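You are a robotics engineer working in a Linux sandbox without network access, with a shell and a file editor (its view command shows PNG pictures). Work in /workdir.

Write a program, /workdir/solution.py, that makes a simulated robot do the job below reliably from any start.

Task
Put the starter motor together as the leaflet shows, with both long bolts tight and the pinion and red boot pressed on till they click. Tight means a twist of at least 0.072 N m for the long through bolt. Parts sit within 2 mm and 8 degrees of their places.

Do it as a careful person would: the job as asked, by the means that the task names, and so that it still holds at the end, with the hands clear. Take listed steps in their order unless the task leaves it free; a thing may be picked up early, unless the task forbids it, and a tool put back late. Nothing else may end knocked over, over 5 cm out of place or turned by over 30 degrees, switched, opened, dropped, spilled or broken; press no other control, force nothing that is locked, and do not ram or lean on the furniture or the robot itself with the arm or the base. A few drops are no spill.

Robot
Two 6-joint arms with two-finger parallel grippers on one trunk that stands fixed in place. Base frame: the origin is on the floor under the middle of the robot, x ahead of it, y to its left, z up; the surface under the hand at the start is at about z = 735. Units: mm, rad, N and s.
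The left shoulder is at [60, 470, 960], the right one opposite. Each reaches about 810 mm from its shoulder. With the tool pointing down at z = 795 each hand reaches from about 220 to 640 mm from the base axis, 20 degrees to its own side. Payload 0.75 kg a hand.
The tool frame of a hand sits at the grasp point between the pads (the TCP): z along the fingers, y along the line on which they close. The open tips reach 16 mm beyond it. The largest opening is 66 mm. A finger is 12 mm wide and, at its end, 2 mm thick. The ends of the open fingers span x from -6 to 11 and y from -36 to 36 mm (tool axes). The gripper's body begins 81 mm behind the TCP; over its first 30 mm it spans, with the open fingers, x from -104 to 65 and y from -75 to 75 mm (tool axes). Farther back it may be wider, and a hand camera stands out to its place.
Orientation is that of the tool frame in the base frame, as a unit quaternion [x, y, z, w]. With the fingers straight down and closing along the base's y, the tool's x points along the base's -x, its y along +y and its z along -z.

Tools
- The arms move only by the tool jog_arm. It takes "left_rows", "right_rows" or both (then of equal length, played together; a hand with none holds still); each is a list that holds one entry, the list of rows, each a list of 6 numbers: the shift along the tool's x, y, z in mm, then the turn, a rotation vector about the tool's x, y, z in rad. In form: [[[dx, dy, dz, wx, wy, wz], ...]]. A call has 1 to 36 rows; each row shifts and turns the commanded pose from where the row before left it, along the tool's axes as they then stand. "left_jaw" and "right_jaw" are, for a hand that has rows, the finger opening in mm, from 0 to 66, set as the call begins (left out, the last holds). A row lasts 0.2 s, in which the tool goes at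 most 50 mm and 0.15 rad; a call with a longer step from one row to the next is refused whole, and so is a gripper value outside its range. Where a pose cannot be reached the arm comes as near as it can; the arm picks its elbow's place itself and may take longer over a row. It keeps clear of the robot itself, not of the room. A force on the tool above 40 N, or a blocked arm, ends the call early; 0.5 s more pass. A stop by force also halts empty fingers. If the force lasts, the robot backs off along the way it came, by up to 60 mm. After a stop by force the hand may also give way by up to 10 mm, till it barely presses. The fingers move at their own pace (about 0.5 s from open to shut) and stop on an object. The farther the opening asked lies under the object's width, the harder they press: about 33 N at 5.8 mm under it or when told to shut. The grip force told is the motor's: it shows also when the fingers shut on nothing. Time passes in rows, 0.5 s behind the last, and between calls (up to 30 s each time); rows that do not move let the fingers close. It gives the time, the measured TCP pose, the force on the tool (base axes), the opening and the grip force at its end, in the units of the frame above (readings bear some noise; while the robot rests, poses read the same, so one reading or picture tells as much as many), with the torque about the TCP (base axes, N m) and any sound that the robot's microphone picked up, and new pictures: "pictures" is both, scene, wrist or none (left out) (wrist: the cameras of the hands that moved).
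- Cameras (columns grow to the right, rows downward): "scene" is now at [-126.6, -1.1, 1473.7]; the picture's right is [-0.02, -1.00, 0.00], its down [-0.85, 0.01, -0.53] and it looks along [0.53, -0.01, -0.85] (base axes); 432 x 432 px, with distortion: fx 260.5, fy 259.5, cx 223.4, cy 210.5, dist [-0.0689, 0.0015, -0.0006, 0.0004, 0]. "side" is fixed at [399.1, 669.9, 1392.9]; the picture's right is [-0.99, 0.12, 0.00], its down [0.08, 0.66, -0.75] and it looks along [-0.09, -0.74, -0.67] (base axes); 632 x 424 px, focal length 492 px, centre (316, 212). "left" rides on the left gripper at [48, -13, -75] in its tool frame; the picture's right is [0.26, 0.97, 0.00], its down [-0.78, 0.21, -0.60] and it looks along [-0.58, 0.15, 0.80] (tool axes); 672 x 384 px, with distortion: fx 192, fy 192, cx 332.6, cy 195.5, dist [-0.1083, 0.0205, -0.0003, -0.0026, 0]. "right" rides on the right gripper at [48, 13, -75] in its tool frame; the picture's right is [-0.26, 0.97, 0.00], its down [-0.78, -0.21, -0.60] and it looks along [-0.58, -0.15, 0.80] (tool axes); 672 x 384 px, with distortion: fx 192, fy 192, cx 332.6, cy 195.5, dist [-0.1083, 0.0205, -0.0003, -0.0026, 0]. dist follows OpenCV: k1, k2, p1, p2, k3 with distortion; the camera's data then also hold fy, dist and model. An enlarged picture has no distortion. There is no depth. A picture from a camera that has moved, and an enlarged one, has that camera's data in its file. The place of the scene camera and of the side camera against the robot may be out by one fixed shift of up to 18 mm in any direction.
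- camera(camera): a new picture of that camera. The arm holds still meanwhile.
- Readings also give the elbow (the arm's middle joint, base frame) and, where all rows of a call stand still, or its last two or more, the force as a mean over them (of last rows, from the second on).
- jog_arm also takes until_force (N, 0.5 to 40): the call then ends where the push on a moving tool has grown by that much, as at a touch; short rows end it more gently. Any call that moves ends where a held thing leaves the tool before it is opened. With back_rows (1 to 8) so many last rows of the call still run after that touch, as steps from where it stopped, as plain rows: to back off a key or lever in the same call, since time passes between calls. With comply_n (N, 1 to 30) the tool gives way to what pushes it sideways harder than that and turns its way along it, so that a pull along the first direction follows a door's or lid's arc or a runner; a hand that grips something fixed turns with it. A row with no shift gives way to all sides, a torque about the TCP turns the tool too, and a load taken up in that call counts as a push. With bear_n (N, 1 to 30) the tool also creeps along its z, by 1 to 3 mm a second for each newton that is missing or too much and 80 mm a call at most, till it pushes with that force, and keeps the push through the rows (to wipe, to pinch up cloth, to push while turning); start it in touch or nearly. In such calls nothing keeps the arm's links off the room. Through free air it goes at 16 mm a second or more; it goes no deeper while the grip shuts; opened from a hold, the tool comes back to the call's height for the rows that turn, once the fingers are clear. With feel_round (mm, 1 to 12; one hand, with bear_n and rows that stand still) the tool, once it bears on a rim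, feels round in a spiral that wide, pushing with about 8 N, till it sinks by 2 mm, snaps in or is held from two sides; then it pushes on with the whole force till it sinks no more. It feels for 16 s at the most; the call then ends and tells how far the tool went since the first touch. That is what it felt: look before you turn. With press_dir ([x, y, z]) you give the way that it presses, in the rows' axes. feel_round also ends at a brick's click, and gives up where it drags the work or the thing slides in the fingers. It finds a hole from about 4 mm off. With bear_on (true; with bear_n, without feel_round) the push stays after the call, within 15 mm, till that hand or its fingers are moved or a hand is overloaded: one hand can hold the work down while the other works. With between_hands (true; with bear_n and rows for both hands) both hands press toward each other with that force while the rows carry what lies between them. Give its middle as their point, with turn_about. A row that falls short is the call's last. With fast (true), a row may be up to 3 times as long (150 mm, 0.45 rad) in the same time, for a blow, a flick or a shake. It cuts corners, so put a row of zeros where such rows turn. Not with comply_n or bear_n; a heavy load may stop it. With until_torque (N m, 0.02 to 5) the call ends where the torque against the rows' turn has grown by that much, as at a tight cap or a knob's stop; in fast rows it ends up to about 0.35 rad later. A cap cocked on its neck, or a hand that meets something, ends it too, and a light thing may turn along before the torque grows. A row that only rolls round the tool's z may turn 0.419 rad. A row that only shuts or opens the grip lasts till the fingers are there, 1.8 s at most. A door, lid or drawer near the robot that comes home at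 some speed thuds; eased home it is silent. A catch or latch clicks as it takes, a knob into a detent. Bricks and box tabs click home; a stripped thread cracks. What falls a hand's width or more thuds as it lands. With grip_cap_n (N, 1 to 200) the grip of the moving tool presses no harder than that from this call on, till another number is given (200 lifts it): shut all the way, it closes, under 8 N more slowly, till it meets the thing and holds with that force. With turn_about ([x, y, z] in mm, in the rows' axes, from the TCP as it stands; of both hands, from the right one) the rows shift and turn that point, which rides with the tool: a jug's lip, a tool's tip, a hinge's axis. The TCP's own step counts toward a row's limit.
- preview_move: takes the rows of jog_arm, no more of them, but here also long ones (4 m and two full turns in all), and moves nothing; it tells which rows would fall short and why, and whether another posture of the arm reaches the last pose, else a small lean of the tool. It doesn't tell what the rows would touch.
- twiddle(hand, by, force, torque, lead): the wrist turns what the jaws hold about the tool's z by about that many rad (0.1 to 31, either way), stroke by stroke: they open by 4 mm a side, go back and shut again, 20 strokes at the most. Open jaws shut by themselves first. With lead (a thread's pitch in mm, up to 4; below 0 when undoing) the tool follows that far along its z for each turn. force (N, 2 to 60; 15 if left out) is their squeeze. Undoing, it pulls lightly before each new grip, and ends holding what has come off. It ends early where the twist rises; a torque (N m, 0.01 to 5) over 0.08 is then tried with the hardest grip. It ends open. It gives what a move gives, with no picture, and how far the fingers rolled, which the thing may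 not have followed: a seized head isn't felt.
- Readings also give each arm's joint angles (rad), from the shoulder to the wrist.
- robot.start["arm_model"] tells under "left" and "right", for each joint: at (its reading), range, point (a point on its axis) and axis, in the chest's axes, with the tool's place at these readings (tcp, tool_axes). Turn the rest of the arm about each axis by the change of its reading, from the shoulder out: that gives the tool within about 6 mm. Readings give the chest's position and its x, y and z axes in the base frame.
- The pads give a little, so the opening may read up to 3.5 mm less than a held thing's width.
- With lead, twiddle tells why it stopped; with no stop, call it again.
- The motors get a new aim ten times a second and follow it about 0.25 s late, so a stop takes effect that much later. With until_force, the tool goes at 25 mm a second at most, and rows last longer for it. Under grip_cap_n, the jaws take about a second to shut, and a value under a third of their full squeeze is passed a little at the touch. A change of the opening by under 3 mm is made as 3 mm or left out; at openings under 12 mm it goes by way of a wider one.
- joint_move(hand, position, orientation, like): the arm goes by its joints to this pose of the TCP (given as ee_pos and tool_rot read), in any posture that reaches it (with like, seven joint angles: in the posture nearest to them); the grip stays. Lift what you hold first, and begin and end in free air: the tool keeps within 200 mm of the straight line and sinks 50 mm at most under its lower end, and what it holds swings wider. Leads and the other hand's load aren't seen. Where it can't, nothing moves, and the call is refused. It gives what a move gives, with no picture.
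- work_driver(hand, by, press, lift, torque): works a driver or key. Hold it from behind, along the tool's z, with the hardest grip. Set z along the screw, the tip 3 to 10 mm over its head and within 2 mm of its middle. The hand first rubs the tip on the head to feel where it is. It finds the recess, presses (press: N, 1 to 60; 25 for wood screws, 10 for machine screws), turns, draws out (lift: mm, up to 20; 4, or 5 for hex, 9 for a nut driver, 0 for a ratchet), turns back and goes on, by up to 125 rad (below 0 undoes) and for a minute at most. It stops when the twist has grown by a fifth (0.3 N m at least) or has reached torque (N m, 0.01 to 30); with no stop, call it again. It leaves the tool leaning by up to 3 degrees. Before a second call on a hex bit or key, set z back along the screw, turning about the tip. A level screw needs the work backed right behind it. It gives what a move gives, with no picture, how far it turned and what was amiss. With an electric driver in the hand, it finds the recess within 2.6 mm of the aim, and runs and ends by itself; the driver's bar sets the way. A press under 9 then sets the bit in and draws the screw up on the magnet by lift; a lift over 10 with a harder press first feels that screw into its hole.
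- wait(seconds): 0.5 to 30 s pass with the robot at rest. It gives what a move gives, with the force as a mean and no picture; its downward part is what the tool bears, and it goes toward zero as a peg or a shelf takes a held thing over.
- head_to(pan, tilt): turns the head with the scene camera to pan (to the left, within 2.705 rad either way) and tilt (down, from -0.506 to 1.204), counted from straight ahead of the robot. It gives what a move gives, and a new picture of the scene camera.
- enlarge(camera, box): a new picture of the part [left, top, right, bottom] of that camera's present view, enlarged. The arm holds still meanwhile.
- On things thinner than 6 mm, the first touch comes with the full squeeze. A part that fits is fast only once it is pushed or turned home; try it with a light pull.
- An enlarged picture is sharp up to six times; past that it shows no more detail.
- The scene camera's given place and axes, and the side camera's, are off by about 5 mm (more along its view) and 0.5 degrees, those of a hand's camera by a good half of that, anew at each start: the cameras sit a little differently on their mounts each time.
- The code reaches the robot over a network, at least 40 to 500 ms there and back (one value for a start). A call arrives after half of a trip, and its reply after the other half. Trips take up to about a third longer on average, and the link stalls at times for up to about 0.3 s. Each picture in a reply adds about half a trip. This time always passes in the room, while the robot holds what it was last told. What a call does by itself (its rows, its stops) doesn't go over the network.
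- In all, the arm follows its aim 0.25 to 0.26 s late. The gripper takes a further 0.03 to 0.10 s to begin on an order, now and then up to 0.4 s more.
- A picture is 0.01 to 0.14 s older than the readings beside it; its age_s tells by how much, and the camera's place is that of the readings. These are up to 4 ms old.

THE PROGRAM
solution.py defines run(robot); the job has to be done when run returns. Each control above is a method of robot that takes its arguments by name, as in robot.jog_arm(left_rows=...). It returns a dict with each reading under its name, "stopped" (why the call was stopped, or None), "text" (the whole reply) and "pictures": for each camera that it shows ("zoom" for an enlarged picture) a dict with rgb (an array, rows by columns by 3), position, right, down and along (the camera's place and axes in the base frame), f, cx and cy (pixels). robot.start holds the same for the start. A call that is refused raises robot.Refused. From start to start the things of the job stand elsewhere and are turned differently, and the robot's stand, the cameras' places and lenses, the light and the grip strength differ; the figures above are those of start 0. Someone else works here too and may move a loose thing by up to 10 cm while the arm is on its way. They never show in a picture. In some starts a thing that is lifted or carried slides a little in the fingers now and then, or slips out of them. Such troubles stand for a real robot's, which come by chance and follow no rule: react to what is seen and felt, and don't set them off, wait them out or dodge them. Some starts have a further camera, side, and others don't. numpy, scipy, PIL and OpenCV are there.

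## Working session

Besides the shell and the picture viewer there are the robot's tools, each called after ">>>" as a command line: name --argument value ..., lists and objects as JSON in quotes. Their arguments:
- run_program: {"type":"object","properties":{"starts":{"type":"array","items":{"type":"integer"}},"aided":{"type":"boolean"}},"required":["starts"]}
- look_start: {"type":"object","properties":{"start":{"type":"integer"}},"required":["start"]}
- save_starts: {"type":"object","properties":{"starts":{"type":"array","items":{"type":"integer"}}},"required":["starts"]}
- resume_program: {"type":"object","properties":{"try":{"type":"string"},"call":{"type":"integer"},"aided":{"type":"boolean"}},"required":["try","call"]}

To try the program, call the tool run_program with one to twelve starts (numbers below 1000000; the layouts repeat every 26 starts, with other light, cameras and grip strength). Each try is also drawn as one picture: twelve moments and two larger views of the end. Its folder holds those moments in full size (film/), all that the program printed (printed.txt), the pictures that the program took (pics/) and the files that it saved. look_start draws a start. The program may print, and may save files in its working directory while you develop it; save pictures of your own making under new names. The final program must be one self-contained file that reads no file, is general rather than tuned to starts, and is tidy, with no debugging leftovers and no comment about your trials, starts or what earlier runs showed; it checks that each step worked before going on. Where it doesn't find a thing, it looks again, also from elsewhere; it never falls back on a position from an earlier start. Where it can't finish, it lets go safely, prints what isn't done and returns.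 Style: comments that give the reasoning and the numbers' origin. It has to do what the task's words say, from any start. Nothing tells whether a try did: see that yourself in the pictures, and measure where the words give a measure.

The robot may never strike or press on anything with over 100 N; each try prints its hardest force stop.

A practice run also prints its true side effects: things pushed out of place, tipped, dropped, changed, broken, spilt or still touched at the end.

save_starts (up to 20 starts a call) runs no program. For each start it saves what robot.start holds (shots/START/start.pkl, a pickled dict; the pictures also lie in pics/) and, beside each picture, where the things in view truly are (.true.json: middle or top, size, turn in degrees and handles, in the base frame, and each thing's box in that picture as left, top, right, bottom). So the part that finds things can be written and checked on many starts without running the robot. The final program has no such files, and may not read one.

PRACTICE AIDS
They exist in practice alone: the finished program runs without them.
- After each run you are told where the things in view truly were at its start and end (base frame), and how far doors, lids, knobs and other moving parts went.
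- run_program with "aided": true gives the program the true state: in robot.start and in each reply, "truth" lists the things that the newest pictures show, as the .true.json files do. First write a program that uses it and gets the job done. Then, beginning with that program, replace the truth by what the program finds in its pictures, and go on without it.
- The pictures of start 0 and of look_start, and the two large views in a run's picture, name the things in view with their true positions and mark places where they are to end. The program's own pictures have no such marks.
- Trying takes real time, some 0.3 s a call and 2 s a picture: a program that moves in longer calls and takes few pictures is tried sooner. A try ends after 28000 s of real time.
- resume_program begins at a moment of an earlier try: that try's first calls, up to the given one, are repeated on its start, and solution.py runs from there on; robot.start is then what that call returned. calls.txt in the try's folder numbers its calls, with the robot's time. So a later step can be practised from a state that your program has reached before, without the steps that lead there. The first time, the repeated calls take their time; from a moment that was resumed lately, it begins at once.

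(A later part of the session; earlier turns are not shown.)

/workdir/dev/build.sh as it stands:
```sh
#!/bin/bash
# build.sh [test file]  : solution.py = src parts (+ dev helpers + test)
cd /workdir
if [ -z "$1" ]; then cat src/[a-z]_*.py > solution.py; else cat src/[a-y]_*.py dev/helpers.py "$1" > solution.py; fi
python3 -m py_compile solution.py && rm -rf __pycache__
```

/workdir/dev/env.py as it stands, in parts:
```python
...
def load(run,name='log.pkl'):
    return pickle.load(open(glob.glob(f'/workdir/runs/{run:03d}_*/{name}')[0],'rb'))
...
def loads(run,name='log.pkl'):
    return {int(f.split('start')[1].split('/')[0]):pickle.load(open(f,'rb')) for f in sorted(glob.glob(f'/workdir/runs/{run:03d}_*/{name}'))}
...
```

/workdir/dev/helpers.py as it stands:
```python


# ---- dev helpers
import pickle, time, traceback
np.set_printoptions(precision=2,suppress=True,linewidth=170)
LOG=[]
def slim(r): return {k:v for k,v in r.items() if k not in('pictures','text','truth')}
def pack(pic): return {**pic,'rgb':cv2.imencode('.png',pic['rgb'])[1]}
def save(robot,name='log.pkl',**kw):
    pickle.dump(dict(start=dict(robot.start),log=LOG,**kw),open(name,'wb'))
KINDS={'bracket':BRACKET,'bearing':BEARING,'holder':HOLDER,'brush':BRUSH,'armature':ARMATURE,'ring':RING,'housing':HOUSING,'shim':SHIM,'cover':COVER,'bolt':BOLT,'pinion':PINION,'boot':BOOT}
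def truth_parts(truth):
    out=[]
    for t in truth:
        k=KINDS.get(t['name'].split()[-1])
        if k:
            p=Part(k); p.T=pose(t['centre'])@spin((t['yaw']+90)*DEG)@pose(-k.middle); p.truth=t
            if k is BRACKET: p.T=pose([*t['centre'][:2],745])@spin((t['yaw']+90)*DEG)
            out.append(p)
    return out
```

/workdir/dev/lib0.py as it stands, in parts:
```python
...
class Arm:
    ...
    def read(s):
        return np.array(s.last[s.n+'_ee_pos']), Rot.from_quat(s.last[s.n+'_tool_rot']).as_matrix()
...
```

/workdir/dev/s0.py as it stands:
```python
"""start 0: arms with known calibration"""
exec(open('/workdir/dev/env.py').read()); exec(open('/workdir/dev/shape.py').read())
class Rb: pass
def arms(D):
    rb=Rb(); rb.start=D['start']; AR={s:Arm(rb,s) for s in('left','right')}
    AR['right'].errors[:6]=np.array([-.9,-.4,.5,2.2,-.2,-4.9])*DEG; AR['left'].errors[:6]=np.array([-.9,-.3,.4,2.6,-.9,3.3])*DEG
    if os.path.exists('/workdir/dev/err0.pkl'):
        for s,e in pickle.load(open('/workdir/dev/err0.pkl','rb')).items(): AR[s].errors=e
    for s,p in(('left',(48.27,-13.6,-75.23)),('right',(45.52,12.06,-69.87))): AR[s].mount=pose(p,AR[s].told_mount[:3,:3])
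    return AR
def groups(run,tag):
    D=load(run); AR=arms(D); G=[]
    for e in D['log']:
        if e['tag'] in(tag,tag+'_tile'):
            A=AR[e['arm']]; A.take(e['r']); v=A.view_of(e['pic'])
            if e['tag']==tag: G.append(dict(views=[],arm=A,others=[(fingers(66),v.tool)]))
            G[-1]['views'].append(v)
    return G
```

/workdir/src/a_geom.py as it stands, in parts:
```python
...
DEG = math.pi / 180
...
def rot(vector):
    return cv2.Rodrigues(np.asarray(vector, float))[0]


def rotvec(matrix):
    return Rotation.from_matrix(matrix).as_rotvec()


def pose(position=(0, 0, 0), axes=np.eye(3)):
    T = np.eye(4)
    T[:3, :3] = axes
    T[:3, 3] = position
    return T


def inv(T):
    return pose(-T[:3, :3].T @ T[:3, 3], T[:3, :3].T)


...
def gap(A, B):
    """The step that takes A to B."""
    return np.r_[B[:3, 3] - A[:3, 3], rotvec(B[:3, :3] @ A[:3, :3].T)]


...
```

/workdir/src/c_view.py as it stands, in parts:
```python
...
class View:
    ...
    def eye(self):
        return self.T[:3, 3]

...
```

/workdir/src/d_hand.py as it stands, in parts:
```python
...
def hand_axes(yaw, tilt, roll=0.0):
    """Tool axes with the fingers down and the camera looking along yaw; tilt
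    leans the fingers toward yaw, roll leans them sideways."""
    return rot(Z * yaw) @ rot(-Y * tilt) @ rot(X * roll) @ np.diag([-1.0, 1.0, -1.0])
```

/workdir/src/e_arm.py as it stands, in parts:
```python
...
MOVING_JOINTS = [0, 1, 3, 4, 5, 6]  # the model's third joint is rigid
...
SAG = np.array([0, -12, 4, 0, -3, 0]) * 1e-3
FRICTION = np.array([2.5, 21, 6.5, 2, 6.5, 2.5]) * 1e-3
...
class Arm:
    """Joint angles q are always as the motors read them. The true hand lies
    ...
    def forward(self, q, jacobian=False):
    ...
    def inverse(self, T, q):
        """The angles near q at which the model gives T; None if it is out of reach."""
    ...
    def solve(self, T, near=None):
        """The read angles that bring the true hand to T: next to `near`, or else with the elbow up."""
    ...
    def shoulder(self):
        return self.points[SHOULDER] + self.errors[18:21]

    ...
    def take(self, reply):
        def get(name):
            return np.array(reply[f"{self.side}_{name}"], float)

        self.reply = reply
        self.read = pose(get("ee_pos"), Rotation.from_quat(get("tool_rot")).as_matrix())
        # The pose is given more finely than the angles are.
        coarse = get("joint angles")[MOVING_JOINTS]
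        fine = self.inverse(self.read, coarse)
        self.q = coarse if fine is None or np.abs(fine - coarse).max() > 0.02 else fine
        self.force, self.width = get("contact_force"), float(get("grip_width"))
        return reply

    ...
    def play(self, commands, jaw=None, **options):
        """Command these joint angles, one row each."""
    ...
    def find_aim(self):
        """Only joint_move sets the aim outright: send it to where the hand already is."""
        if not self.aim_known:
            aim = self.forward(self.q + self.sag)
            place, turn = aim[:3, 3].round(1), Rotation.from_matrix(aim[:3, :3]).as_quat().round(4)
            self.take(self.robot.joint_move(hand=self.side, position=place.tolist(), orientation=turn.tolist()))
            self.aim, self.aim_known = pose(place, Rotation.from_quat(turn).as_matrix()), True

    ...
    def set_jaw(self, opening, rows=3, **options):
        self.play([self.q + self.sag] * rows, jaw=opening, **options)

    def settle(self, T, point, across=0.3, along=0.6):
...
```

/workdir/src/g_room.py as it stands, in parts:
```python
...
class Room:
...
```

```bash
cd /workdir; ls runs/015_start2 runs/014_start2; cat dev/t2.py; python3 - <<'E'
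exec(open('/workdir/dev/s0.py').read())
D=load(12); A=arms(D)['right']; Q=[]
for e in D['log']:
    if e['tag']=='rep': A.take(e['r']); Q.append(np.r_[A.q*1e3,A.read[:3,3]])
Q=np.array(Q); print((Q-Q.mean(0)).round(1)); print(Q.mean(0))
E
cat runs/015_start2/printed.txt | head -40
```

```text
runs/014_start2:
calls.txt
film
film.png
log.pkl
pics
printed.txt
solution.py

runs/015_start2:
calls.txt
film
film.png
log.pkl
pics
printed.txt
solution.py
def run(robot):
    L=Arm(robot,'left'); R=Arm(robot,'right')
    for A in(L,R): A.learn=lambda *a:None
    for A in (L,R): jgo(A,pose([330,A.sign*300,950],hand_axes(0,0)))
    for A in (L,R): jgo(A,pose([400,A.sign*170,900],hand_axes(0,0.3)))
    def do(tag,rows,**kw):
        r=robot.jog_arm(left_rows=[rows],right_rows=[[[w[0],-w[1],w[2],-w[3],w[4],-w[5]] for w in rows]],**kw)
        for A in(L,R): A.take(r)
        LOG.append(dict(tag=tag,left=gap(L.aim,L.read),right=gap(R.aim,R.read),t=r['clock']))
    v=np.array([0,-20,24,0,0,0.]); back=[(-v).tolist()]; fwd=[(v/4).tolist()]*4; Z6=[[0]*6]
    w=[[0,0,0,.02,.02,.02],[0,0,0,-.02,-.02,-.02]]; wb=[w[1],w[0]]
    n=9
    for i in range(n): do('shift only',back+Z6+fwd)
    for i in range(n): do('turn then shift, one call',w+back+Z6+fwd)
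    for i in range(n): do('x',w+back); do('turn then shift, two calls',fwd)
    for i in range(n): do('shift then turn',back+Z6+fwd+w)
    for i in range(n): do('shift then turn then 0.1mm',back+Z6+fwd+w+[[0,0,.1,0,0,0],[0,0,-.1,0,0,0]])
    for i in range(n): do('shift with tiny turn',back+Z6+fwd[:2]+[(v/4+[0,0,0,0,0,.0002]).tolist(),(v/4-[0,0,0,0,0,.0002]).tolist()])
    for i in range(n): do('shift with turn .001',back+Z6+fwd[:2]+[(v/4+[0,0,0,0,0,.001]).tolist(),(v/4-[0,0,0,0,0,.001]).tolist()])
    for i in range(n): do('shift with turn .004',back+Z6+fwd[:2]+[(v/4+[0,0,0,0,0,.004]).tolist(),(v/4-[0,0,0,0,0,.004]).tolist()])
    for i in range(n): do('big shift',back+Z6+[v.tolist()])
    for i in range(n): do('until',back+Z6+fwd,until_force=30)
    save(robot)
[[  0.8  -1.9  -1.2  -0.9   1.1   1.4   0.    0.5   1.5]
 [ -0.6  -4.    0.8  -1.2   6.7  -2.1  -0.2  -1.1   2.1]
 [ -1.3  -7.    3.9   2.2  -4.5  -5.5   0.8   0.5   2.9]
 [  0.6  -4.    6.3   1.7   1.5   2.7  -1.4  -0.6   0.5]
 [  1.   -5.8  11.2  -0.9  -7.3   3.9  -0.7  -0.2   0.1]
 [ -0.9  -1.7   4.5   0.3  -0.6  -0.4  -0.2  -0.9  -0.3]
 [  0.6   6.7  -9.6  -1.3   9.3   3.   -0.3  -0.2  -1. ]
 [ -2.5   8.6 -16.8   0.3  10.4  -0.5   1.7  -0.1  -0. ]
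 [  1.   10.8 -15.9  -1.    6.    1.4   0.6   1.3  -1.5]
 [  0.5   0.8  -3.1  -0.9   0.3  -0.9   0.3   0.6   0.5]
 [  2.3  -1.4   8.7  -1.2  -3.7   1.3  -1.7  -0.3  -1.7]
 [  2.7   2.6   2.5  -1.   -7.1  -0.6  -0.8   1.2  -2.2]
 [ -3.6   0.9  -5.5   3.5   1.3  -1.9   1.7  -0.1   1.1]
 [ -0.7  -4.5  14.3   0.5 -13.3  -1.8  -0.1  -0.5  -1.6]]
[ 874.55  989.04  787.08  -44.5  1386.94  584.61  434.18  -36.09  814.53]
```

```bash
cd /workdir; python3 - <<'E'
exec(open('/workdir/dev/env.py').read())
for run in(13,14,15):
    D=load(run); tags=[]
    for e in D['log']:
        if e['tag'] not in tags: tags.append(e['tag'])
    print('run',run)
    for t in tags:
        es=[e for e in D['log'] if e['tag']==t]
        if 'left' not in es[0]: print(t,es[0].keys()); continue
        a=np.array([[e['left'],e['right']] for e in es[1:]])*[1,1,1,1e3,1e3,1e3]
        print('  %-32s n=%d'%(t,len(es)),np.sqrt(a.var(0,ddof=1).mean(0)))
E
sed -n '/^def run/,$p' runs/014_start2/solution.py | tail -22; sed -n '/^def run/,$p' runs/013_start2/solution.py | tail -22
```

```text
run 13
  tiny                             n=10 [0.   0.   0.   0.34 0.47 0.59]
  tiny8                            n=10 [0.   0.   0.   1.09 1.09 0.64]
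  small                            n=10 [0.   0.   0.   0.03 1.01 0.45]
  big_norelax                      n=10 [0.   0.   0.01 2.32 5.36 4.79]
  big_tinylast                     n=10 [0.   0.   0.01 1.72 3.59 2.93]
  big_ease                         n=10 [0.   0.   0.   1.97 3.35 2.4 ]
  ramp                             n=10 [0.   0.   0.   1.78 2.5  3.66]
  ramp_relax                       n=10 [0.   0.   0.   1.57 2.38 3.05]
  wrist                            n=10 [0.   0.   0.   1.84 3.24 3.03]
  x                                n=50 [0.   0.   0.01 3.82 5.9  3.84]
  twocall                          n=10 [0.   0.   0.   1.92 3.82 3.62]
  threecall                        n=10 [0.   0.   0.   2.13 3.4  2.67]
run 14
  x                                n=23 [ 0.65  1.54  5.88  9.02 10.19  2.63]
  shift 0.3x1                      n=11 [0.3  0.23 0.68 0.68 1.04 0.73]
  shift 0.6x1                      n=11 [0.23 0.41 0.52 0.94 0.96 1.  ]
  shift 1x1                        n=11 [0.38 0.32 0.39 0.   0.45 0.  ]
  shift 1.5x1                      n=11 [0.35 0.34 0.33 0.97 0.73 0.73]
  shift 2x1                        n=11 [0.39 0.26 0.44 1.   0.45 0.45]
  shift 3x1                        n=11 [0.34 0.36 0.26 0.73 0.6  0.  ]
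  shift 5x1                        n=11 [0.35 0.37 0.59 1.03 0.63 0.6 ]
  shift 0.5x6                      n=11 [0.4  0.37 0.52 1.09 0.74 0.6 ]
  shift 1x6                        n=11 [0.57 0.29 0.59 0.95 0.6  0.  ]
  roll 0.002x1                     n=11 [0.17 0.15 0.41 0.82 0.73 2.62]
  roll 0.004x1                     n=11 [0.2  0.27 0.32 2.12 1.59 2.83]
  roll 0.008x1                     n=11 [0.34 0.32 0.34 1.23 1.63 3.65]
  roll 0.016x1                     n=11 [0.31 0.28 0.27 1.2  2.2  2.52]
  roll 0.04x1                      n=11 [0.46 0.41 0.28 1.39 2.2  2.21]
    for A in (L,R): jgo(A,pose([330,A.sign*300,950],hand_axes(0,0)))
    for A in (L,R): jgo(A,pose([400,A.sign*170,900],hand_axes(0,0)))
    def do(tag,rows,**kw):
        r=robot.jog_arm(left_rows=[rows],right_rows=[rows],**kw)
        for A in(L,R):
            A.take(r)
            for w in rows: A.aim=A.aim@pose(w[:3],rot(w[3:]))
        LOG.append(dict(tag=tag,left=gap(L.aim,L.read),right=gap(R.aim,R.read),t=r['clock']))
    s=1
    for d,n in((0.3,1),(0.6,1),(1,1),(1.5,1),(2,1),(3,1),(5,1),(0.5,6),(1,6)):
        s=-s
        do('x',[[0,s*4,0,0,0,0]]*2)
        for i in range(11): do(f'shift {d}x{n}',[[0,s*d,0,0,0,0]]*n)
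        do('x',[[0,-s*(8+11*d*n)/2,0,0,0,0]]*2)
    for d,n in((.002,1),(.004,1),(.008,1),(.016,1),(.04,1)):
        s=-s
        do('x',[[0,0,0,0,0,s*.02]])
        for i in range(11): do(f'roll {d}x{n}',[[0,0,0,0,0,s*d]]*n)
    do('r',[[0,0,0,0,0,0]])
    for d in([0,.04,0,0,0,0],[0,.14,0,0,0,0],[0,.004,0,0,0,0],[0,0,0,0,0,.0004],[0,0,0,0,0,.00004],[0,0,0,0,0,.00014]):
        for i in range(5): do(f'round {d}',[d]*36)
    save(robot)
    for A in (L,R): jgo(A,pose([400,A.sign*150,900],hand_axes(0,0))); A.q0=A.q.copy()
    def do(tag,es,**kw):
        r=robot.jog_arm(**{A.side+'_rows':rows_of(A,[A.forward(A.q0+C+e) for e in es]) for A in(L,R)},**kw)
        for A in(L,R): A.take(r)
        LOG.append(dict(tag=tag,left=L.q-L.q0,right=R.q-R.q0,J=[A.forward(A.q,True)[1] for A in(L,R)],t=r['clock']))
    z=np.zeros(6); lo=-B-0.01
    def ramp(a,b,n): return [a+(b-a)*(k+1)/n for k in range(n)]
    n=10
    for i in range(n): do('tiny',[z+1e-5*(i%2)])
    for i in range(n): do('tiny8',[z+1e-5*(k%2) for k in range(8)])
    for i in range(n): do('small',[z+1e-3*(i%2)])
    for i in range(n): do('big_norelax',[lo]*3+[B]*3)
    for i in range(n): do('big_tinylast',[lo]*3+[B-1e-4]*2+[B])
    for i in range(n): do('big_ease',[lo]*3+[B-.012,B-.006,B-.003,B-.001,B])
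    for i in range(n): do('ramp',ramp(B,lo,6)+ramp(lo,B,12))
    for i in range(n): do('ramp_relax',ramp(z,lo,4)+ramp(lo,B,12)+[B]+ramp(B,z,6))
    for i in range(n): do('wrist',[lo*W]*3+[B*W]*3+[z])
    for i in range(n):
        do('x',[lo]*3); do('x',[B-.006]*2); do('twocall',[B])
    for i in range(n):
        do('x',[lo]*3); do('x',[B-.012]*2); do('x',[B-.006]); do('threecall',[B])
    save(robot)Traceback (most recent call last):
  File "<stdin>", line 10, in <module>
ValueError: operands could not be broadcast together with shapes (0,) (6,) 
```

```bash
cd /workdir; python3 - <<'E'
exec(open('/workdir/dev/env.py').read())
D=load(14)
for t in ('shift 0.3x1','shift 0.6x1','shift 1x1','shift 1.5x1','shift 0.5x6','roll 0.002x1','roll 0.004x1','roll 0.008x1'):
    es=[e for e in D['log'] if e['tag']==t]; print(t)
    for s in('left','right'):
        a=np.array([e[s] for e in es])
        print('   ',s[0],'y' ,(a[:,1]).round(1) if t[0]=='s' else (a[:,5]*1e3).round(1),' x',(a[:,0]).round(1))
D=load(15); tags=[]
for e in D['log']:
    if e['tag'] not in tags: tags.append(e['tag'])
for t in tags:
    es=[e for e in D['log'] if e['tag']==t]
    a=np.array([[e['left'],e['right']] for e in es[1:]])*[1,1,1,1e3,1e3,1e3]
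    print('  %-32s n=%d'%(t,len(es)),np.sqrt(a.var(0,ddof=1).mean(0)))
E
```

```text
shift 0.3x1
    l y [1.8 1.4 0.8 0.9 1.1 1.2 0.8 0.7 0.7 0.6 0.5]  x [-0.5 -0.1 -1.  -0.9 -0.8 -0.7 -0.6 -0.7 -0.7 -0.8 -1. ]
    r y [1.6 1.7 1.9 1.6 1.7 1.9 2.1 1.9 2.  1.6 1.8]  x [-0.2 -0.2 -0.3  0.3  0.2  0.2  0.2 -0.2 -0.3 -0.6 -0.6]
shift 0.6x1
    l y [-1.  -1.3 -0.6 -1.  -1.5 -1.7 -1.3 -1.4 -1.7 -0.7 -1. ]  x [-2.  -1.9 -1.8 -1.9 -1.9 -1.7 -1.2 -1.7 -1.3 -1.6 -1.2]
    r y [-1.9 -1.7 -2.  -1.3 -1.6 -1.5 -1.9 -2.4 -2.1 -2.5 -2.6]  x [-0.   0.3  0.4  0.5  0.4  0.2  0.3  0.4  0.2  0.3 -0. ]
shift 1x1
    l y [1.5 1.4 1.5 1.5 1.4 1.5 1.2 0.8 0.9 1.2 1.2]  x [-0.8 -1.2 -0.4 -1.  -1.2 -0.6 -0.9 -0.6 -0.7 -0.4  0.2]
    r y [0.9 1.2 0.6 1.1 1.7 1.  1.4 1.1 1.7 0.7 1.4]  x [-0.1 -0.8 -0.2 -0.6 -0.9 -1.3 -1.3 -0.6 -0.9 -0.9 -0.6]
shift 1.5x1
    l y [-1.1 -1.  -1.5 -0.  -0.8 -1.2 -0.5 -0.4 -0.9 -0.6 -0.6]  x [-0.8 -1.4 -0.8 -1.9 -1.4 -0.6 -1.5 -2.1 -1.1 -1.4 -1.8]
    r y [-1.5 -2.  -2.  -2.1 -2.3 -2.3 -1.6 -1.8 -2.  -1.8 -2.1]  x [0.4 0.8 0.8 0.6 0.5 0.5 0.5 0.5 0.7 0.5 0.6]
shift 0.5x6
    l y [-1.4 -0.2 -0.8 -0.7 -0.7 -0.4 -0.6 -0.2 -0.7 -0.9 -1.3]  x [-2.1 -1.5 -1.7 -1.2 -1.6 -1.7 -2.3 -1.6 -2.  -1.4 -0.7]
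    r y [-1.7 -2.  -2.7 -1.5 -1.5 -2.4 -2.3 -2.2 -1.6 -2.  -2.2]  x [ 0.2 -0.2 -0.3 -0.2  0.3  0.6  0.6  0.3  0.4 -0.   0.7]
roll 0.002x1
    l y [ 2.4  6.4  2.4  6.4  6.4  8.4 10.4 10.4 12.4  4.4  6.4]  x [-1.7 -1.7 -1.6 -1.5 -1.6 -1.5 -1.5 -1.2 -1.3 -2.  -1.8]
    r y [5.8 7.8 1.8 3.8 5.8 1.8 3.8 5.8 7.8 3.8 5.8]  x [0.8 0.9 0.9 0.9 0.9 0.9 0.9 0.8 0.8 0.8 0.8]
roll 0.004x1
    l y [ -1.6  -3.6  -7.6  -5.6  -3.6  -1.6  -5.6  -5.6  -7.6 -11.6  -3.6]  x [-1.4 -1.4 -1.4 -1.6 -1.2 -1.3 -1.3 -1.5 -1.5 -1.5 -1.6]
    r y [-4.2 -2.2 -6.2 -2.2 -4.2 -8.2  1.8 -4.2 -2.2 -6.2 -2.2]  x [ 0.6  0.6  0.5  0.9  0.4  0.4  0.6  0.3  0.7  0.6 -0. ]
roll 0.008x1
    l y [ 4.4  6.4  6.4 10.4  8.4 12.4  4.4  4.4  8.4  2.4  2.4]  x [-1.4 -1.5 -1.5 -1.6 -2.3 -1.2 -1.3 -1.4 -1.4 -1.6 -1.8]
    r y [11.8  7.8  7.8 11.8  5.8  1.8  7.8 -0.1  5.8 -0.2  7.8]  x [ 0.4  0.7 -0.   0.3 -0.4  0.6 -0.2  0.4 -0.2  0.2  0.2]
  shift only                       n=9 [0.47 0.57 0.5  0.98 2.28 0.15]
  turn then shift, one call        n=9 [0.35 0.53 0.66 2.05 2.45 2.07]
  x                                n=9 [0.67 0.81 0.65 1.65 2.04 2.05]
  turn then shift, two calls       n=9 [0.71 0.47 0.67 1.94 1.74 2.3 ]
  shift then turn                  n=9 [0.48 0.68 0.45 1.97 2.   1.93]
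  shift then turn then 0.1mm       n=9 [0.56 0.65 0.4  1.32 2.33 1.9 ]
  shift with tiny turn             n=9 [0.58 0.4  0.61 0.55 0.72 0.75]
  shift with turn .001             n=9 [0.44 0.35 0.66 0.   0.   0.  ]
  shift with turn .004             n=9 [0.41 0.45 0.41 0.   0.   0.  ]
  big shift                        n=9 [0.55 1.02 0.83 0.08 0.57 0.49]
  until                            n=9 [0.49 0.42 0.59 0.   0.   0.  ]
```

```bash
cd /workdir; python3 - <<'E'
exec(open('/workdir/dev/s0.py').read())
for run in (7,12):
  D=load(run); AR=arms(D)
  for s,A in AR.items():
    G=[];Q=[]
    for e in D['log']:
        if e.get('arm')==s and 'r' in e:
            A.take(e['r']); c=np.array(e['r'][s+'_joint angles'])[MOVING_JOINTS]; G.append(gap(A.forward(c),A.read)*[1,1,1,1e3,1e3,1e3]); Q.append((A.q-c)*1e3)
    if G: print(run,s,len(G),'pose mean',np.mean(G,0),'sd',np.std(G,0),'| q',np.mean(Q,0),np.std(Q,0))
e=D['log'][0]; print({k:np.array(v).tolist() for k,v in e['pic'].items() if k!='rgb'}); print({k:np.array(v).tolist() for k,v in e['r'].items() if 'right' in k or 'chest' in k})
print(D['start']['arm_model']['right'])
E
```

```text
7 left 16 pose mean [ 0.01  0.04 -0.18 -0.24  0.23  0.24] sd [0.29 0.29 0.36 1.12 0.87 0.94] | q [-0.13 -0.06  0.81 -0.21 -0.6   0.73] [0.79 1.26 1.83 2.1  2.01 2.14]
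7 right 18 pose mean [ 0.01 -0.17 -0.4  -0.62  0.2  -0.01] sd [0.36 0.31 0.34 1.18 1.25 0.99] | q [-0.15  0.53  0.55 -0.71 -0.32  0.44] [0.75 0.83 1.57 1.61 1.43 1.9 ]
12 left 41 pose mean [ 0.01 -0.06 -0.06  0.08  0.13  0.65] sd [0.27 0.21 0.32 1.05 1.12 1.28] | q [ 0.29  0.05  0.06  1.62 -0.45 -0.95] [0.79 0.94 1.05 2.42 1.35 2.42]
12 right 44 pose mean [-0.03  0.1  -0.1   0.07 -0.1   0.38] sd [0.32 0.27 0.38 1.29 0.95 1.08] | q [ 0.2   0.35 -0.27 -0.07 -0.1  -0.16] [0.77 1.33 2.16 1.2  1.69 1.37]
{'position': [384.2, -33.8, 889.6], 'right': [-0.0377, 0.9983, -0.0454], 'down': [0.7879, 0.0576, 0.6131], 'along': [0.6147, -0.0127, -0.7887], 'f': 972.9, 'cx': 260.1, 'cy': 673.2, 'age_s': 0.03}
{'right_ee_pos': [434.2, -35.6, 816.0], 'right_tool_rot': [-0.148, 0.989, -0.023, 0.008], 'right_contact_force': [-3.8, -3.8, -1.7], 'right_wrist_torque': [0.08, -0.06, -0.01], 'right_grip_width': 65.9, 'right_grip_force': 0.1, 'right_joint angles': [0.876, 0.99, 0.0, 0.782, -0.045, 1.391, 0.586], 'right_elbow': [242.0, -252.0, 1075.1], "right joints allow a turn about the tool's z of": [2.443, -3.491], 'chest position': [0.0, 0.1, 960.1], 'chest axes': [[1.0, 0.0, 0.0], [0.0, 1.0, 0.0], [0.0, 0.0, 1.0]]}
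{'at': [0.89134, 0.21939, 0.0, 1.26938, -0.00035, 1.664, 0.89047], 'range': [[-3.05433, 3.05433], [-1.81514, 1.22173], [0.0, 0.0], [0.03491, 3.10669], [-3.05433, 3.05433], [-1.8326, 2.19911], [-3.05433, 3.05433]], 'point': [[60.0, -470.0, -48.0], [60.0, -470.0, 0.0], [60.0, -470.0, 0.0], [137.6, -374.0, 279.8], [262.8, -218.9, 296.2], [325.4, -141.4, 304.4], [324.7, -142.3, 199.7]], 'axis': [[0.0, 0.0, 1.0], [-0.7779, 0.6284, 0.0], [0.0, 0.0, 0.0], [-0.7779, 0.6284, 0.0], [0.6263, 0.7753, 0.0819], [-0.7779, 0.6284, -0.0003], [-0.0068, -0.0089, -0.9999]], 'slides': [False, False, False, False, False, False, False], 'tcp': [324.2, -143.2, 104.7], 'tool_axes': [[-1.0, 0.0, 0.006], [-0.0001, 1.0, -0.0089], [-0.006, -0.0089, -0.9999]]}
```

```bash
cd /workdir; python3 - <<'E'
s=open('src/e_arm.py').read()
s=s.replace('''        # The pose is given more finely than the angles are.
        coarse = get("joint angles")[MOVING_JOINTS]
        fine = self.inverse(self.read, coarse)
        self.q = coarse if fine is None or np.abs(fine - coarse).max() > 0.02 else fine
''','''        # Angles and orientation are good to 0.7 mrad, the position to 0.05 mm: weigh them so.
        angles = get("joint angles")[MOVING_JOINTS]
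        T, J = self.forward(angles, True)
        weight = np.repeat([7e-4 / 0.05, 1], 3) ** 2
        self.q = angles + np.linalg.solve(J.T * weight @ J + np.eye(6), J.T * weight @ gap(T, self.read))
''')
s=s.replace('''        self.play([self.q + self.sag] * rows, jaw=opening, **options)
''','''        self.take(self.robot.jog_arm(**{f"{self.side}_rows": [[[0] * 6] * rows], f"{self.side}_jaw": opening}, **options))
''')
open('src/e_arm.py','w').write(s)
E
cat > dev/t5.py <<'E'
def run(robot):
    try: body(robot)
    except Exception: traceback.print_exc()
    save(robot)
def body(robot):
    arms=[Arm(robot,s) for s in('left','right')]; room=Room(); rng=np.random.default_rng(int(robot.start['left_ee_pos'][0]*10))
    for A in arms: A.learn=lambda *a:None; A.find_aim()
    # both arms play together
    def rows_for(A,cmds):
        rows=[]
        for q in cmds:
            step=inv(A.aim)@A.forward(q); sh,tu=step[:3,3].round(1),rotvec(step[:3,:3]).round(4); A.aim=A.aim@pose(sh,rot(tu)); rows.append([*sh.tolist(),*tu.tolist()])
        return rows
    def do(tag,cmds,**kw):
        before=[A.q for A in arms]
        r=robot.jog_arm(**{A.side+'_rows':[rows_for(A,c)] for A,c in zip(arms,cmds)})
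        for A,c,b in zip(arms,cmds,before):
            A.take(r); LOG.append(dict(tag=tag,arm=A.side,cmd=np.array(c),q0=b,q=A.q,t=r['clock'],**kw))
        if r['stopped']: raise Exception(r['stopped'])
    def spot(A,r,z,tilt,yaw):
        s=np.sign(A.shoulder[1]); b=-s*0.62
        return A.solve(pose(A.shoulder*[1,1,0]+[r*np.cos(b),r*np.sin(b),z],hand_axes(b+yaw*DEG,tilt*DEG)))
    for k,(r,z,tilt,yaw) in enumerate([(330,900,0,0),(420,870,0,30),(500,865,0,-40),(575,865,0,0),(575,865,15,0),(600,865,30,20)]):
        Q=[spot(A,r,z,tilt,yaw) for A in arms]
        n=int(max(np.abs(q-A.q).max() for A,q in zip(arms,Q))/0.05)+2
        do('x',[[A.q+(q-A.q)*(i+1)/n for i in range(min(n,36))] if n<=36 else [A.q+(q-A.q)*(i+1)/36 for i in range(36)] for A,q in zip(arms,Q)])
        for sg in ([1,1,1,1,1,1],[-1,-1,-1,-1,-1,-1],[1,1,-1,1,1,1],[-1,-1,1,-1,-1,-1],[1,1,1,1,-1,1],[-1,-1,-1,-1,1,-1],[1,1,-1,1,-1,1],[-1,-1,1,-1,1,-1]):
            sg=np.array(sg); amp=np.array([.012,.03,.03,.02,.03,.02])
            do('edge',[[q+SAG-sg*(FRICTION+amp*.5)]*2+[q+SAG-sg*(FRICTION+amp)]*2+[q+SAG+sg*(FRICTION-amp*f) for f in(.8,.45,.2,.05,0,0)] for q in Q],way=sg,k=k)
        if k in(2,3,4):
            E={A.side:np.array([e['cmd'][-1]-e['q'] for e in LOG if e['tag']=='edge' and e['k']==k and e['arm']==A.side]) for A in arms}
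            Wy=np.array([e['way'] for e in LOG if e['tag']=='edge' and e['k']==k and e['arm']=='left'])
            C=[E[A.side].mean(0) for A in arms]; H=[(E[A.side]*Wy).mean(0) for A in arms]
            do('x',[[A.q+c] for A,c in zip(arms,C)])
            for rep in range(3):
              for j,d in((0,.0015),(1,.004),(2,.003),(4,.004),(5,0)):
                s=(-1)**rep; e=np.eye(6)[j]
                do('step',[[A.q+c+s*e*(d+h)]*3+[A.q+c+s*e*d] for A,c,h in zip(arms,C,H)],j=j,d=s*d,k=k)
            for rep in range(2):
              for j in(0,1,2,4):
                s=(-1)**rep; e=np.eye(6)[j]
                do('creep',[[A.q+c+s*e*.6*h]*10+[A.q+c] for A,c,h in zip(arms,C,H)],j=j,d=s,k=k)
E
bash dev/build.sh dev/t5.py
```

```text
(no output)
```

>>> run_program --starts '[0,1,2]'

```text
start 0: the program ran to its end; ended at 305 s after 128 calls; force stops 0; side effects: none; picture: runs/017_start0/film.png
truly, at the start (base frame, mm): starter end bracket middle [412.0, -30.0, 756.0], turned -90.0 degrees; ball bearing middle [355.0, 70.0, 756.0], turned -90.0 degrees; brown brush holder middle [355.0, 145.0, 758.0], turned -90.0 degrees; carbon brush middle [484.0, -100.0, 751.0], turned 160.0 degrees; carbon brush middle [507.0, 285.0, 741.0], turned 46.0 degrees; starter armature middle [515.0, 226.0, 795.0], turned 148.0 degrees; red seal ring middle [355.0, 225.0, 754.0], turned -90.0 degrees; black magnet housing middle [356.0, 310.0, 763.0], turned -54.0 degrees; brass shim middle [355.0, -125.0, 754.0], turned -90.0 degrees; starter nose cover middle [393.0, -205.0, 756.0], turned 12.0 degrees; long through bolt middle [485.0, -235.0, 782.0], turned -90.0 degrees; long through bolt middle [485.0, -285.0, 782.0], turned -90.0 degrees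; steel pinion middle [557.0, 29.0, 741.0], turned 46.0 degrees; red terminal boot middle [323.0, 73.0, 752.0], turned -171.0 degrees; starter parts board middle [385.0, -30.0, 765.0], turned -90.0 degrees; green cross screwdriver middle [280.0, -180.0, 760.0], turned -90.0 degrees
truly, at the end (base frame, mm): starter end bracket middle [412.0, -30.0, 756.0], turned -90.0 degrees; ball bearing middle [355.0, 70.0, 756.0], turned -90.0 degrees; brown brush holder middle [355.0, 145.0, 758.0], turned -90.0 degrees; carbon brush middle [484.0, -100.0, 751.0], turned 160.0 degrees; carbon brush middle [507.0, 285.0, 741.0], turned 46.0 degrees; starter armature middle [515.0, 226.0, 795.0], turned 148.0 degrees; red seal ring middle [355.0, 225.0, 754.0], turned -90.0 degrees; black magnet housing middle [356.0, 310.0, 763.0], turned -54.0 degrees; brass shim middle [355.0, -125.0, 754.0], turned -90.0 degrees; starter nose cover middle [393.0, -205.0, 756.0], turned 12.0 degrees; long through bolt middle [485.0, -235.0, 782.0], turned -90.0 degrees; long through bolt middle [485.0, -285.0, 782.0], turned -90.0 degrees; steel pinion middle [557.0, 29.0, 741.0], turned 46.0 degrees; red terminal boot middle [323.0, 73.0, 752.0], turned -171.0 degrees; starter leaflet middle [700.0, -78.0, 868.0], turned -94.0 degrees; starter parts board middle [385.0, -30.0, 765.0], turned -90.0 degrees

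start 1: the program ran to its end; ended at 334 s after 128 calls; force stops 0; side effects: none; picture: runs/017_start1/film.png
truly, at the start (base frame, mm): starter end bracket middle [362.0, -130.0, 756.0], turned -90.0 degrees; ball bearing middle [305.0, -30.0, 756.0], turned -90.0 degrees; brown brush holder middle [305.0, 45.0, 758.0], turned -90.0 degrees; carbon brush middle [440.0, -104.0, 751.0], turned 103.0 degrees; carbon brush middle [348.0, 59.0, 751.0], turned -168.0 degrees; starter armature middle [453.0, 163.0, 795.0], turned 9.0 degrees; red seal ring middle [305.0, 125.0, 754.0], turned -90.0 degrees; black magnet housing middle [434.0, 62.0, 773.0], turned 50.0 degrees; brass shim middle [305.0, -225.0, 754.0], turned -90.0 degrees; starter nose cover middle [334.0, -319.0, 756.0], turned 142.0 degrees; long through bolt middle [435.0, -335.0, 782.0], turned -90.0 degrees; long through bolt middle [435.0, -385.0, 782.0], turned -90.0 degrees; steel pinion middle [414.0, -205.0, 751.0], turned -99.0 degrees; red terminal boot middle [454.0, -285.0, 752.0], turned 146.0 degrees; starter parts board middle [335.0, -130.0, 765.0], turned -90.0 degrees; starter leaflet middle [643.0, -96.0, 868.0], turned -97.0 degrees
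truly, at the end (base frame, mm): starter end bracket middle [362.0, -130.0, 756.0], turned -90.0 degrees; ball bearing middle [305.0, -30.0, 756.0], turned -90.0 degrees; brown brush holder middle [305.0, 45.0, 758.0], turned -90.0 degrees; carbon brush middle [440.0, -104.0, 751.0], turned 103.0 degrees; carbon brush middle [348.0, 59.0, 751.0], turned -168.0 degrees; starter armature middle [453.0, 163.0, 795.0], turned 9.0 degrees; red seal ring middle [305.0, 125.0, 754.0], turned -90.0 degrees; black magnet housing middle [434.0, 62.0, 773.0], turned 50.0 degrees; brass shim middle [305.0, -225.0, 754.0], turned -90.0 degrees; starter nose cover middle [334.0, -319.0, 756.0], turned 142.0 degrees; long through bolt middle [435.0, -335.0, 782.0], turned -90.0 degrees; long through bolt middle [435.0, -385.0, 782.0], turned -90.0 degrees; steel pinion middle [414.0, -205.0, 751.0], turned -99.0 degrees; red terminal boot middle [454.0, -285.0, 752.0], turned 146.0 degrees; starter leaflet middle [643.0, -96.0, 868.0], turned -97.0 degrees; starter parts board middle [335.0, -130.0, 765.0], turned -90.0 degrees

start 2: the program ran to its end; ended at 287 s after 128 calls; force stops 0; side effects: none; picture: runs/017_start2/film.png
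truly, at the start (base frame, mm): starter end bracket middle [412.0, 20.0, 756.0], turned -90.0 degrees; ball bearing middle [355.0, 120.0, 756.0], turned -90.0 degrees; brown brush holder middle [355.0, 195.0, 758.0], turned -90.0 degrees; carbon brush middle [554.0, -65.0, 741.0], turned 45.0 degrees; carbon brush middle [314.0, 347.0, 741.0], turned -153.0 degrees; starter armature middle [477.0, 304.0, 795.0], turned 65.0 degrees; red seal ring middle [355.0, 275.0, 754.0], turned -90.0 degrees; black magnet housing middle [437.0, 206.0, 773.0], turned 78.0 degrees; brass shim middle [355.0, -75.0, 754.0], turned -90.0 degrees; starter nose cover middle [365.0, -150.0, 756.0], turned -90.0 degrees; long through bolt middle [485.0, -185.0, 782.0], turned -90.0 degrees; long through bolt middle [485.0, -235.0, 782.0], turned -90.0 degrees; steel pinion middle [458.0, -67.0, 751.0], turned -17.0 degrees; red terminal boot middle [442.0, -120.0, 752.0], turned -167.0 degrees; green cross screwdriver middle [280.0, -130.0, 760.0], turned -90.0 degrees; starter parts board middle [385.0, 20.0, 765.0], turned -90.0 degrees
truly, at the end (base frame, mm): starter end bracket middle [412.0, 20.0, 756.0], turned -90.0 degrees; ball bearing middle [355.0, 120.0, 756.0], turned -90.0 degrees; brown brush holder middle [355.0, 195.0, 758.0], turned -90.0 degrees; carbon brush middle [554.0, -65.0, 741.0], turned 45.0 degrees; carbon brush middle [314.0, 347.0, 741.0], turned -153.0 degrees; starter armature middle [477.0, 304.0, 795.0], turned 65.0 degrees; red seal ring middle [355.0, 275.0, 754.0], turned -90.0 degrees; black magnet housing middle [437.0, 206.0, 773.0], turned 78.0 degrees; brass shim middle [355.0, -75.0, 754.0], turned -90.0 degrees; starter nose cover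 middle [365.0, -150.0, 756.0], turned -90.0 degrees; long through bolt middle [485.0, -185.0, 782.0], turned -90.0 degrees; long through bolt middle [485.0, -235.0, 782.0], turned -90.0 degrees; steel pinion middle [458.0, -67.0, 751.0], turned -17.0 degrees; red terminal boot middle [442.0, -120.0, 752.0], turned -167.0 degrees; starter leaflet middle [690.0, 75.0, 868.0], turned -95.0 degrees; starter parts board middle [385.0, 20.0, 765.0], turned -90.0 degrees
```

```bash
cd /workdir; cat > dev/an5.py <<'E'
exec(open('/workdir/dev/env.py').read())
np.set_printoptions(precision=1,linewidth=200)
L=loads(17)
class Rb: pass
allc=[]
for st,D in L.items():
  for s in('left','right'):
    out=[]
    for k in range(6):
        es=[e for e in D['log'] if e['tag']=='edge' and e['k']==k and e['arm']==s]
        E=np.array([e['cmd'][-1]-e['q'] for e in es])*1e3; W=np.array([e['way'] for e in es]); c=E.mean(0); h=(E*W).mean(0)
        allc.append((k,c,h,(E-c-W*h).std(0)*1.15))
        out.append('%3.0f %3.0f %3.0f /%3.0f %2.0f %2.0f'%(*c[[1,2,4]],*h[[1,2,4]]))
    print(st,s[0],' | '.join(out))
for k in range(6):
    a=np.array([x[1:] for x in allc if x[0]==k]); print(k,'c',a[:,0].mean(0),'h',a[:,1].mean(0),'sd',a[:,2].mean(0))
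for tag in('step','creep'):
  for k in(2,3,4):
    for j in(0,1,2,4,5):
        es=[e for D in L.values() for e in D['log'] if e['tag']==tag and e['k']==k and e['j']==j]
        if not es: continue
        d=np.array([(e['q']-e['q0'])*(np.sign(e['d']) or 1) for e in es])*1e3
        rb=Rb(); rb.start=L[0]['start']; P=[]
        for e in es:
            A=Arm(rb,e['arm']) if not P or A.side!=e['arm'] else A
            P.append(A.forward(e['q'])[:3,3]-A.forward(e['q0']+np.eye(6)[j]*e['d']*(tag=='step'))[:3,3])
        P=np.array(P)
        print(tag,k,j,'want %.1f'%abs(es[0]['d']*1e3*(tag=='step')),'mean',d.mean(0),'sd',d.std(0),'lat %.2f z %.2f'%(np.sqrt((P[:,:2]**2).sum(1).mean()),P[:,2].std()))
E
python3 dev/an5.py
```

```text
0 l -16  -4  -1 / 15  6  3 | -22  -3  -2 / 18  5  5 | -28  -4  -3 / 21  5  4 | -34  -1  -5 / 23  3  4 | -31  -1  -6 / 23  5  4 | -29  -3  -6 / 22  6  4
0 r -16  -5  -1 / 18  7  4 | -23  -5  -2 / 20  6  3 | -25  -7   0 / 21  6  2 | -29  -7   1 / 27  3  3 | -29  -5  -4 / 22  6  5 | -28  -7  -2 / 23  6  2
1 l -17  -4  -2 / 15  7  5 | -21  -5  -1 / 17  5  4 | -27  -4  -3 / 20  6  4 | -33  -0  -5 / 21  2  4 | -28  -4  -4 / 20  6  3 | -28  -4  -4 / 20  6  3
1 r -17  -5  -1 / 15  6  5 | -22  -5  -2 / 19  5  4 | -28  -2  -3 / 21  5  2 | -31  -4  -4 / 22  1  3 | -28  -4  -5 / 21  4  4 | -28  -5  -3 / 22  4  5
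2 l -17  -7   1 / 16  8  6 | -21  -7   1 / 18  6  5 | -26  -6  -1 / 21  5  5 | -30  -9  -1 / 23  4  6 | -28  -8  -1 / 22  5  3 | -28  -8  -4 / 21  7  7
2 r -17  -4  -1 / 16  8  5 | -22  -5   0 / 19  6  4 | -27  -4  -3 / 21  7  2 | -29  -8   0 / 20  0  2 | -28  -4  -5 / 22  6  5 | -31  -2  -6 / 22  9  5
0 c [  0.2 -16.5  -5.    0.5  -1.    0.8] h [ 1.9 15.9  7.1  2.   4.5  2. ] sd [1.3 1.9 2.9 2.3 3.3 2.5]
1 c [  0.1 -21.9  -5.    0.2  -1.1   0.8] h [ 2.  18.5  5.6  2.2  4.3  2. ] sd [1.1 2.2 2.7 1.8 3.5 2.1]
2 c [ -0.  -26.9  -4.4   0.2  -1.9   0.1] h [ 2.4 21.   5.6  2.1  3.3  2.7] sd [1.2 2.3 3.6 2.  4.1 2.4]
3 c [ -0.3 -31.   -4.9   1.   -2.1  -0.4] h [ 2.6 22.5  2.2  2.3  3.4  2.8] sd [1.1 3.4 6.2 1.9 5.  2.4]
4 c [ -0.4 -28.7  -4.3   0.7  -4.1  -0.4] h [ 2.6 21.6  5.4  2.   4.   2.6] sd [1.  2.  4.1 2.2 3.6 2.7]
5 c [ -0.2 -28.7  -4.6   0.7  -4.2  -1.1] h [ 2.3 21.7  6.5  2.6  4.2  0.6] sd [1.2 1.9 3.4 3.8 3.8 4.1]
step 2 0 want 1.5 mean [ 1.   0.  -0.1 -0.1 -0.2  1. ] sd [1.  0.4 0.8 0.6 0.7 1.4] lat 0.58 z 0.16
step 2 1 want 4.0 mean [-0.1  2.2  0.7  0.  -0.7 -0.3] sd [0.6 1.7 1.3 1.4 1.7 1. ] lat 0.58 z 0.96
step 2 2 want 3.0 mean [-0.  -0.   2.8  0.3  1.1 -0.2] sd [0.4 0.4 2.8 1.3 2.5 0.9] lat 0.70 z 0.73
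step 2 4 want 4.0 mean [-0.  -0.1  0.2  0.1  2.3 -0. ] sd [0.3 0.3 0.7 1.1 2.3 0.5] lat 0.55 z 0.13
step 2 5 want 0.0 mean [-0.1 -0.2 -0.1  0.1  0.1 -0.1] sd [0.2 0.2 0.4 0.5 0.9 0.2] lat 0.15 z 0.12
step 3 0 want 1.5 mean [ 0.9 -0.1  2.   0.2 -2.2  0.8] sd [0.9 0.5 5.9 0.4 4.8 1. ] lat 0.86 z 1.68
step 3 1 want 4.0 mean [ 0.   3.2 -0.1  0.4  1.  -0.2] sd [0.3 3.7 7.1 1.1 5.6 0.6] lat 0.89 z 2.30
step 3 2 want 3.0 mean [ 0.1 -0.3  2.9 -0.3 -0.5  0.1] sd [0.3 0.5 6.4 0.6 4.4 0.3] lat 0.68 z 1.67
step 3 4 want 4.0 mean [ 0.1 -0.2  1.8  0.1  1.8 -0. ] sd [0.2 0.5 5.2 0.3 4.2 0.2] lat 0.73 z 1.36
step 3 5 want 0.0 mean [ 0.  -0.1 -2.6 -0.   2.4  0.1] sd [0.2 0.4 4.8 0.4 3.5 0.7] lat 0.56 z 1.35
step 4 0 want 1.5 mean [ 1.6 -0.1  0.3 -0.1 -0.6  1.5] sd [1.3 0.2 0.7 0.9 2.1 2.2] lat 0.73 z 0.19
step 4 1 want 4.0 mean [ 0.   3.3 -0.3  0.4 -0.  -0.3] sd [0.3 2.5 1.4 1.2 2.8 0.7] lat 0.58 z 1.06
step 4 2 want 3.0 mean [-0.  -0.2  4.   0.1  0.1  0.1] sd [0.2 0.4 2.8 0.6 2.9 0.6] lat 0.94 z 0.94
step 4 4 want 4.0 mean [0.  0.  0.7 0.1 1.8 0. ] sd [0.3 0.4 1.3 1.  1.8 0.5] lat 0.63 z 0.48
step 4 5 want 0.0 mean [-0.1 -0.3 -0.2  0.   0.3 -0.2] sd [0.2 0.2 0.6 0.3 1.9 0.5] lat 0.30 z 0.09
creep 2 0 want 0.0 mean [ 0.3 -0.   0.1  0.1 -0.3  0.3] sd [0.4 0.6 1.  0.4 0.8 0.5] lat 0.33 z 0.20
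creep 2 1 want 0.0 mean [-0.1  0.7  0.1 -0.1  0.  -0. ] sd [0.4 0.7 1.7 1.8 2.2 0.9] lat 0.40 z 0.45
creep 2 2 want 0.0 mean [ 0.1 -0.   1.7 -0.  -1.   0.2] sd [0.5 0.2 2.2 0.5 1.6 0.6] lat 0.57 z 0.67
creep 2 4 want 0.0 mean [ 0.   0.1  0.3 -0.1 -0.1  0. ] sd [0.2 0.5 1.  0.6 1.  0.2] lat 0.27 z 0.22
creep 3 0 want 0.0 mean [ 0.3 -0.3  1.1 -0.3 -1.1  0.3] sd [0.3 0.7 5.6 1.2 3.8 0.5] lat 0.59 z 1.30
creep 3 1 want 0.0 mean [-0.2  0.8 -3.3  0.5  3.3 -0. ] sd [0.3 0.5 7.8 1.2 5.4 0.6] lat 0.90 z 2.30
creep 3 2 want 0.0 mean [ 0.2 -0.2  1.  -0.3 -0.5  0. ] sd [0.3 0.6 7.  0.9 5.2 0.3] lat 0.59 z 1.75
creep 3 4 want 0.0 mean [ 0.   0.1 -0.2 -0.4  1.   0.1] sd [0.2 0.5 8.3 0.8 5.9 0.3] lat 0.69 z 1.63
creep 4 0 want 0.0 mean [ 0.3 -0.1  0.4  0.  -0.4  0.1] sd [0.3 0.4 1.8 0.5 2.1 0.6] lat 0.38 z 0.32
creep 4 1 want 0.0 mean [ 0.1  0.6 -0.   0.1  0.9 -0. ] sd [0.3 0.6 2.  1.5 2.5 0.9] lat 0.58 z 0.64
creep 4 2 want 0.0 mean [ 0.   0.   0.8 -0.1  0.5 -0.1] sd [0.2 0.5 2.5 0.4 2.1 0.5] lat 0.60 z 0.75
creep 4 4 want 0.0 mean [-0.1  0.1  0.   0.1  0.7 -0. ] sd [0.2 0.6 1.7 0.5 3.3 0.4] lat 0.45 z 0.42
```

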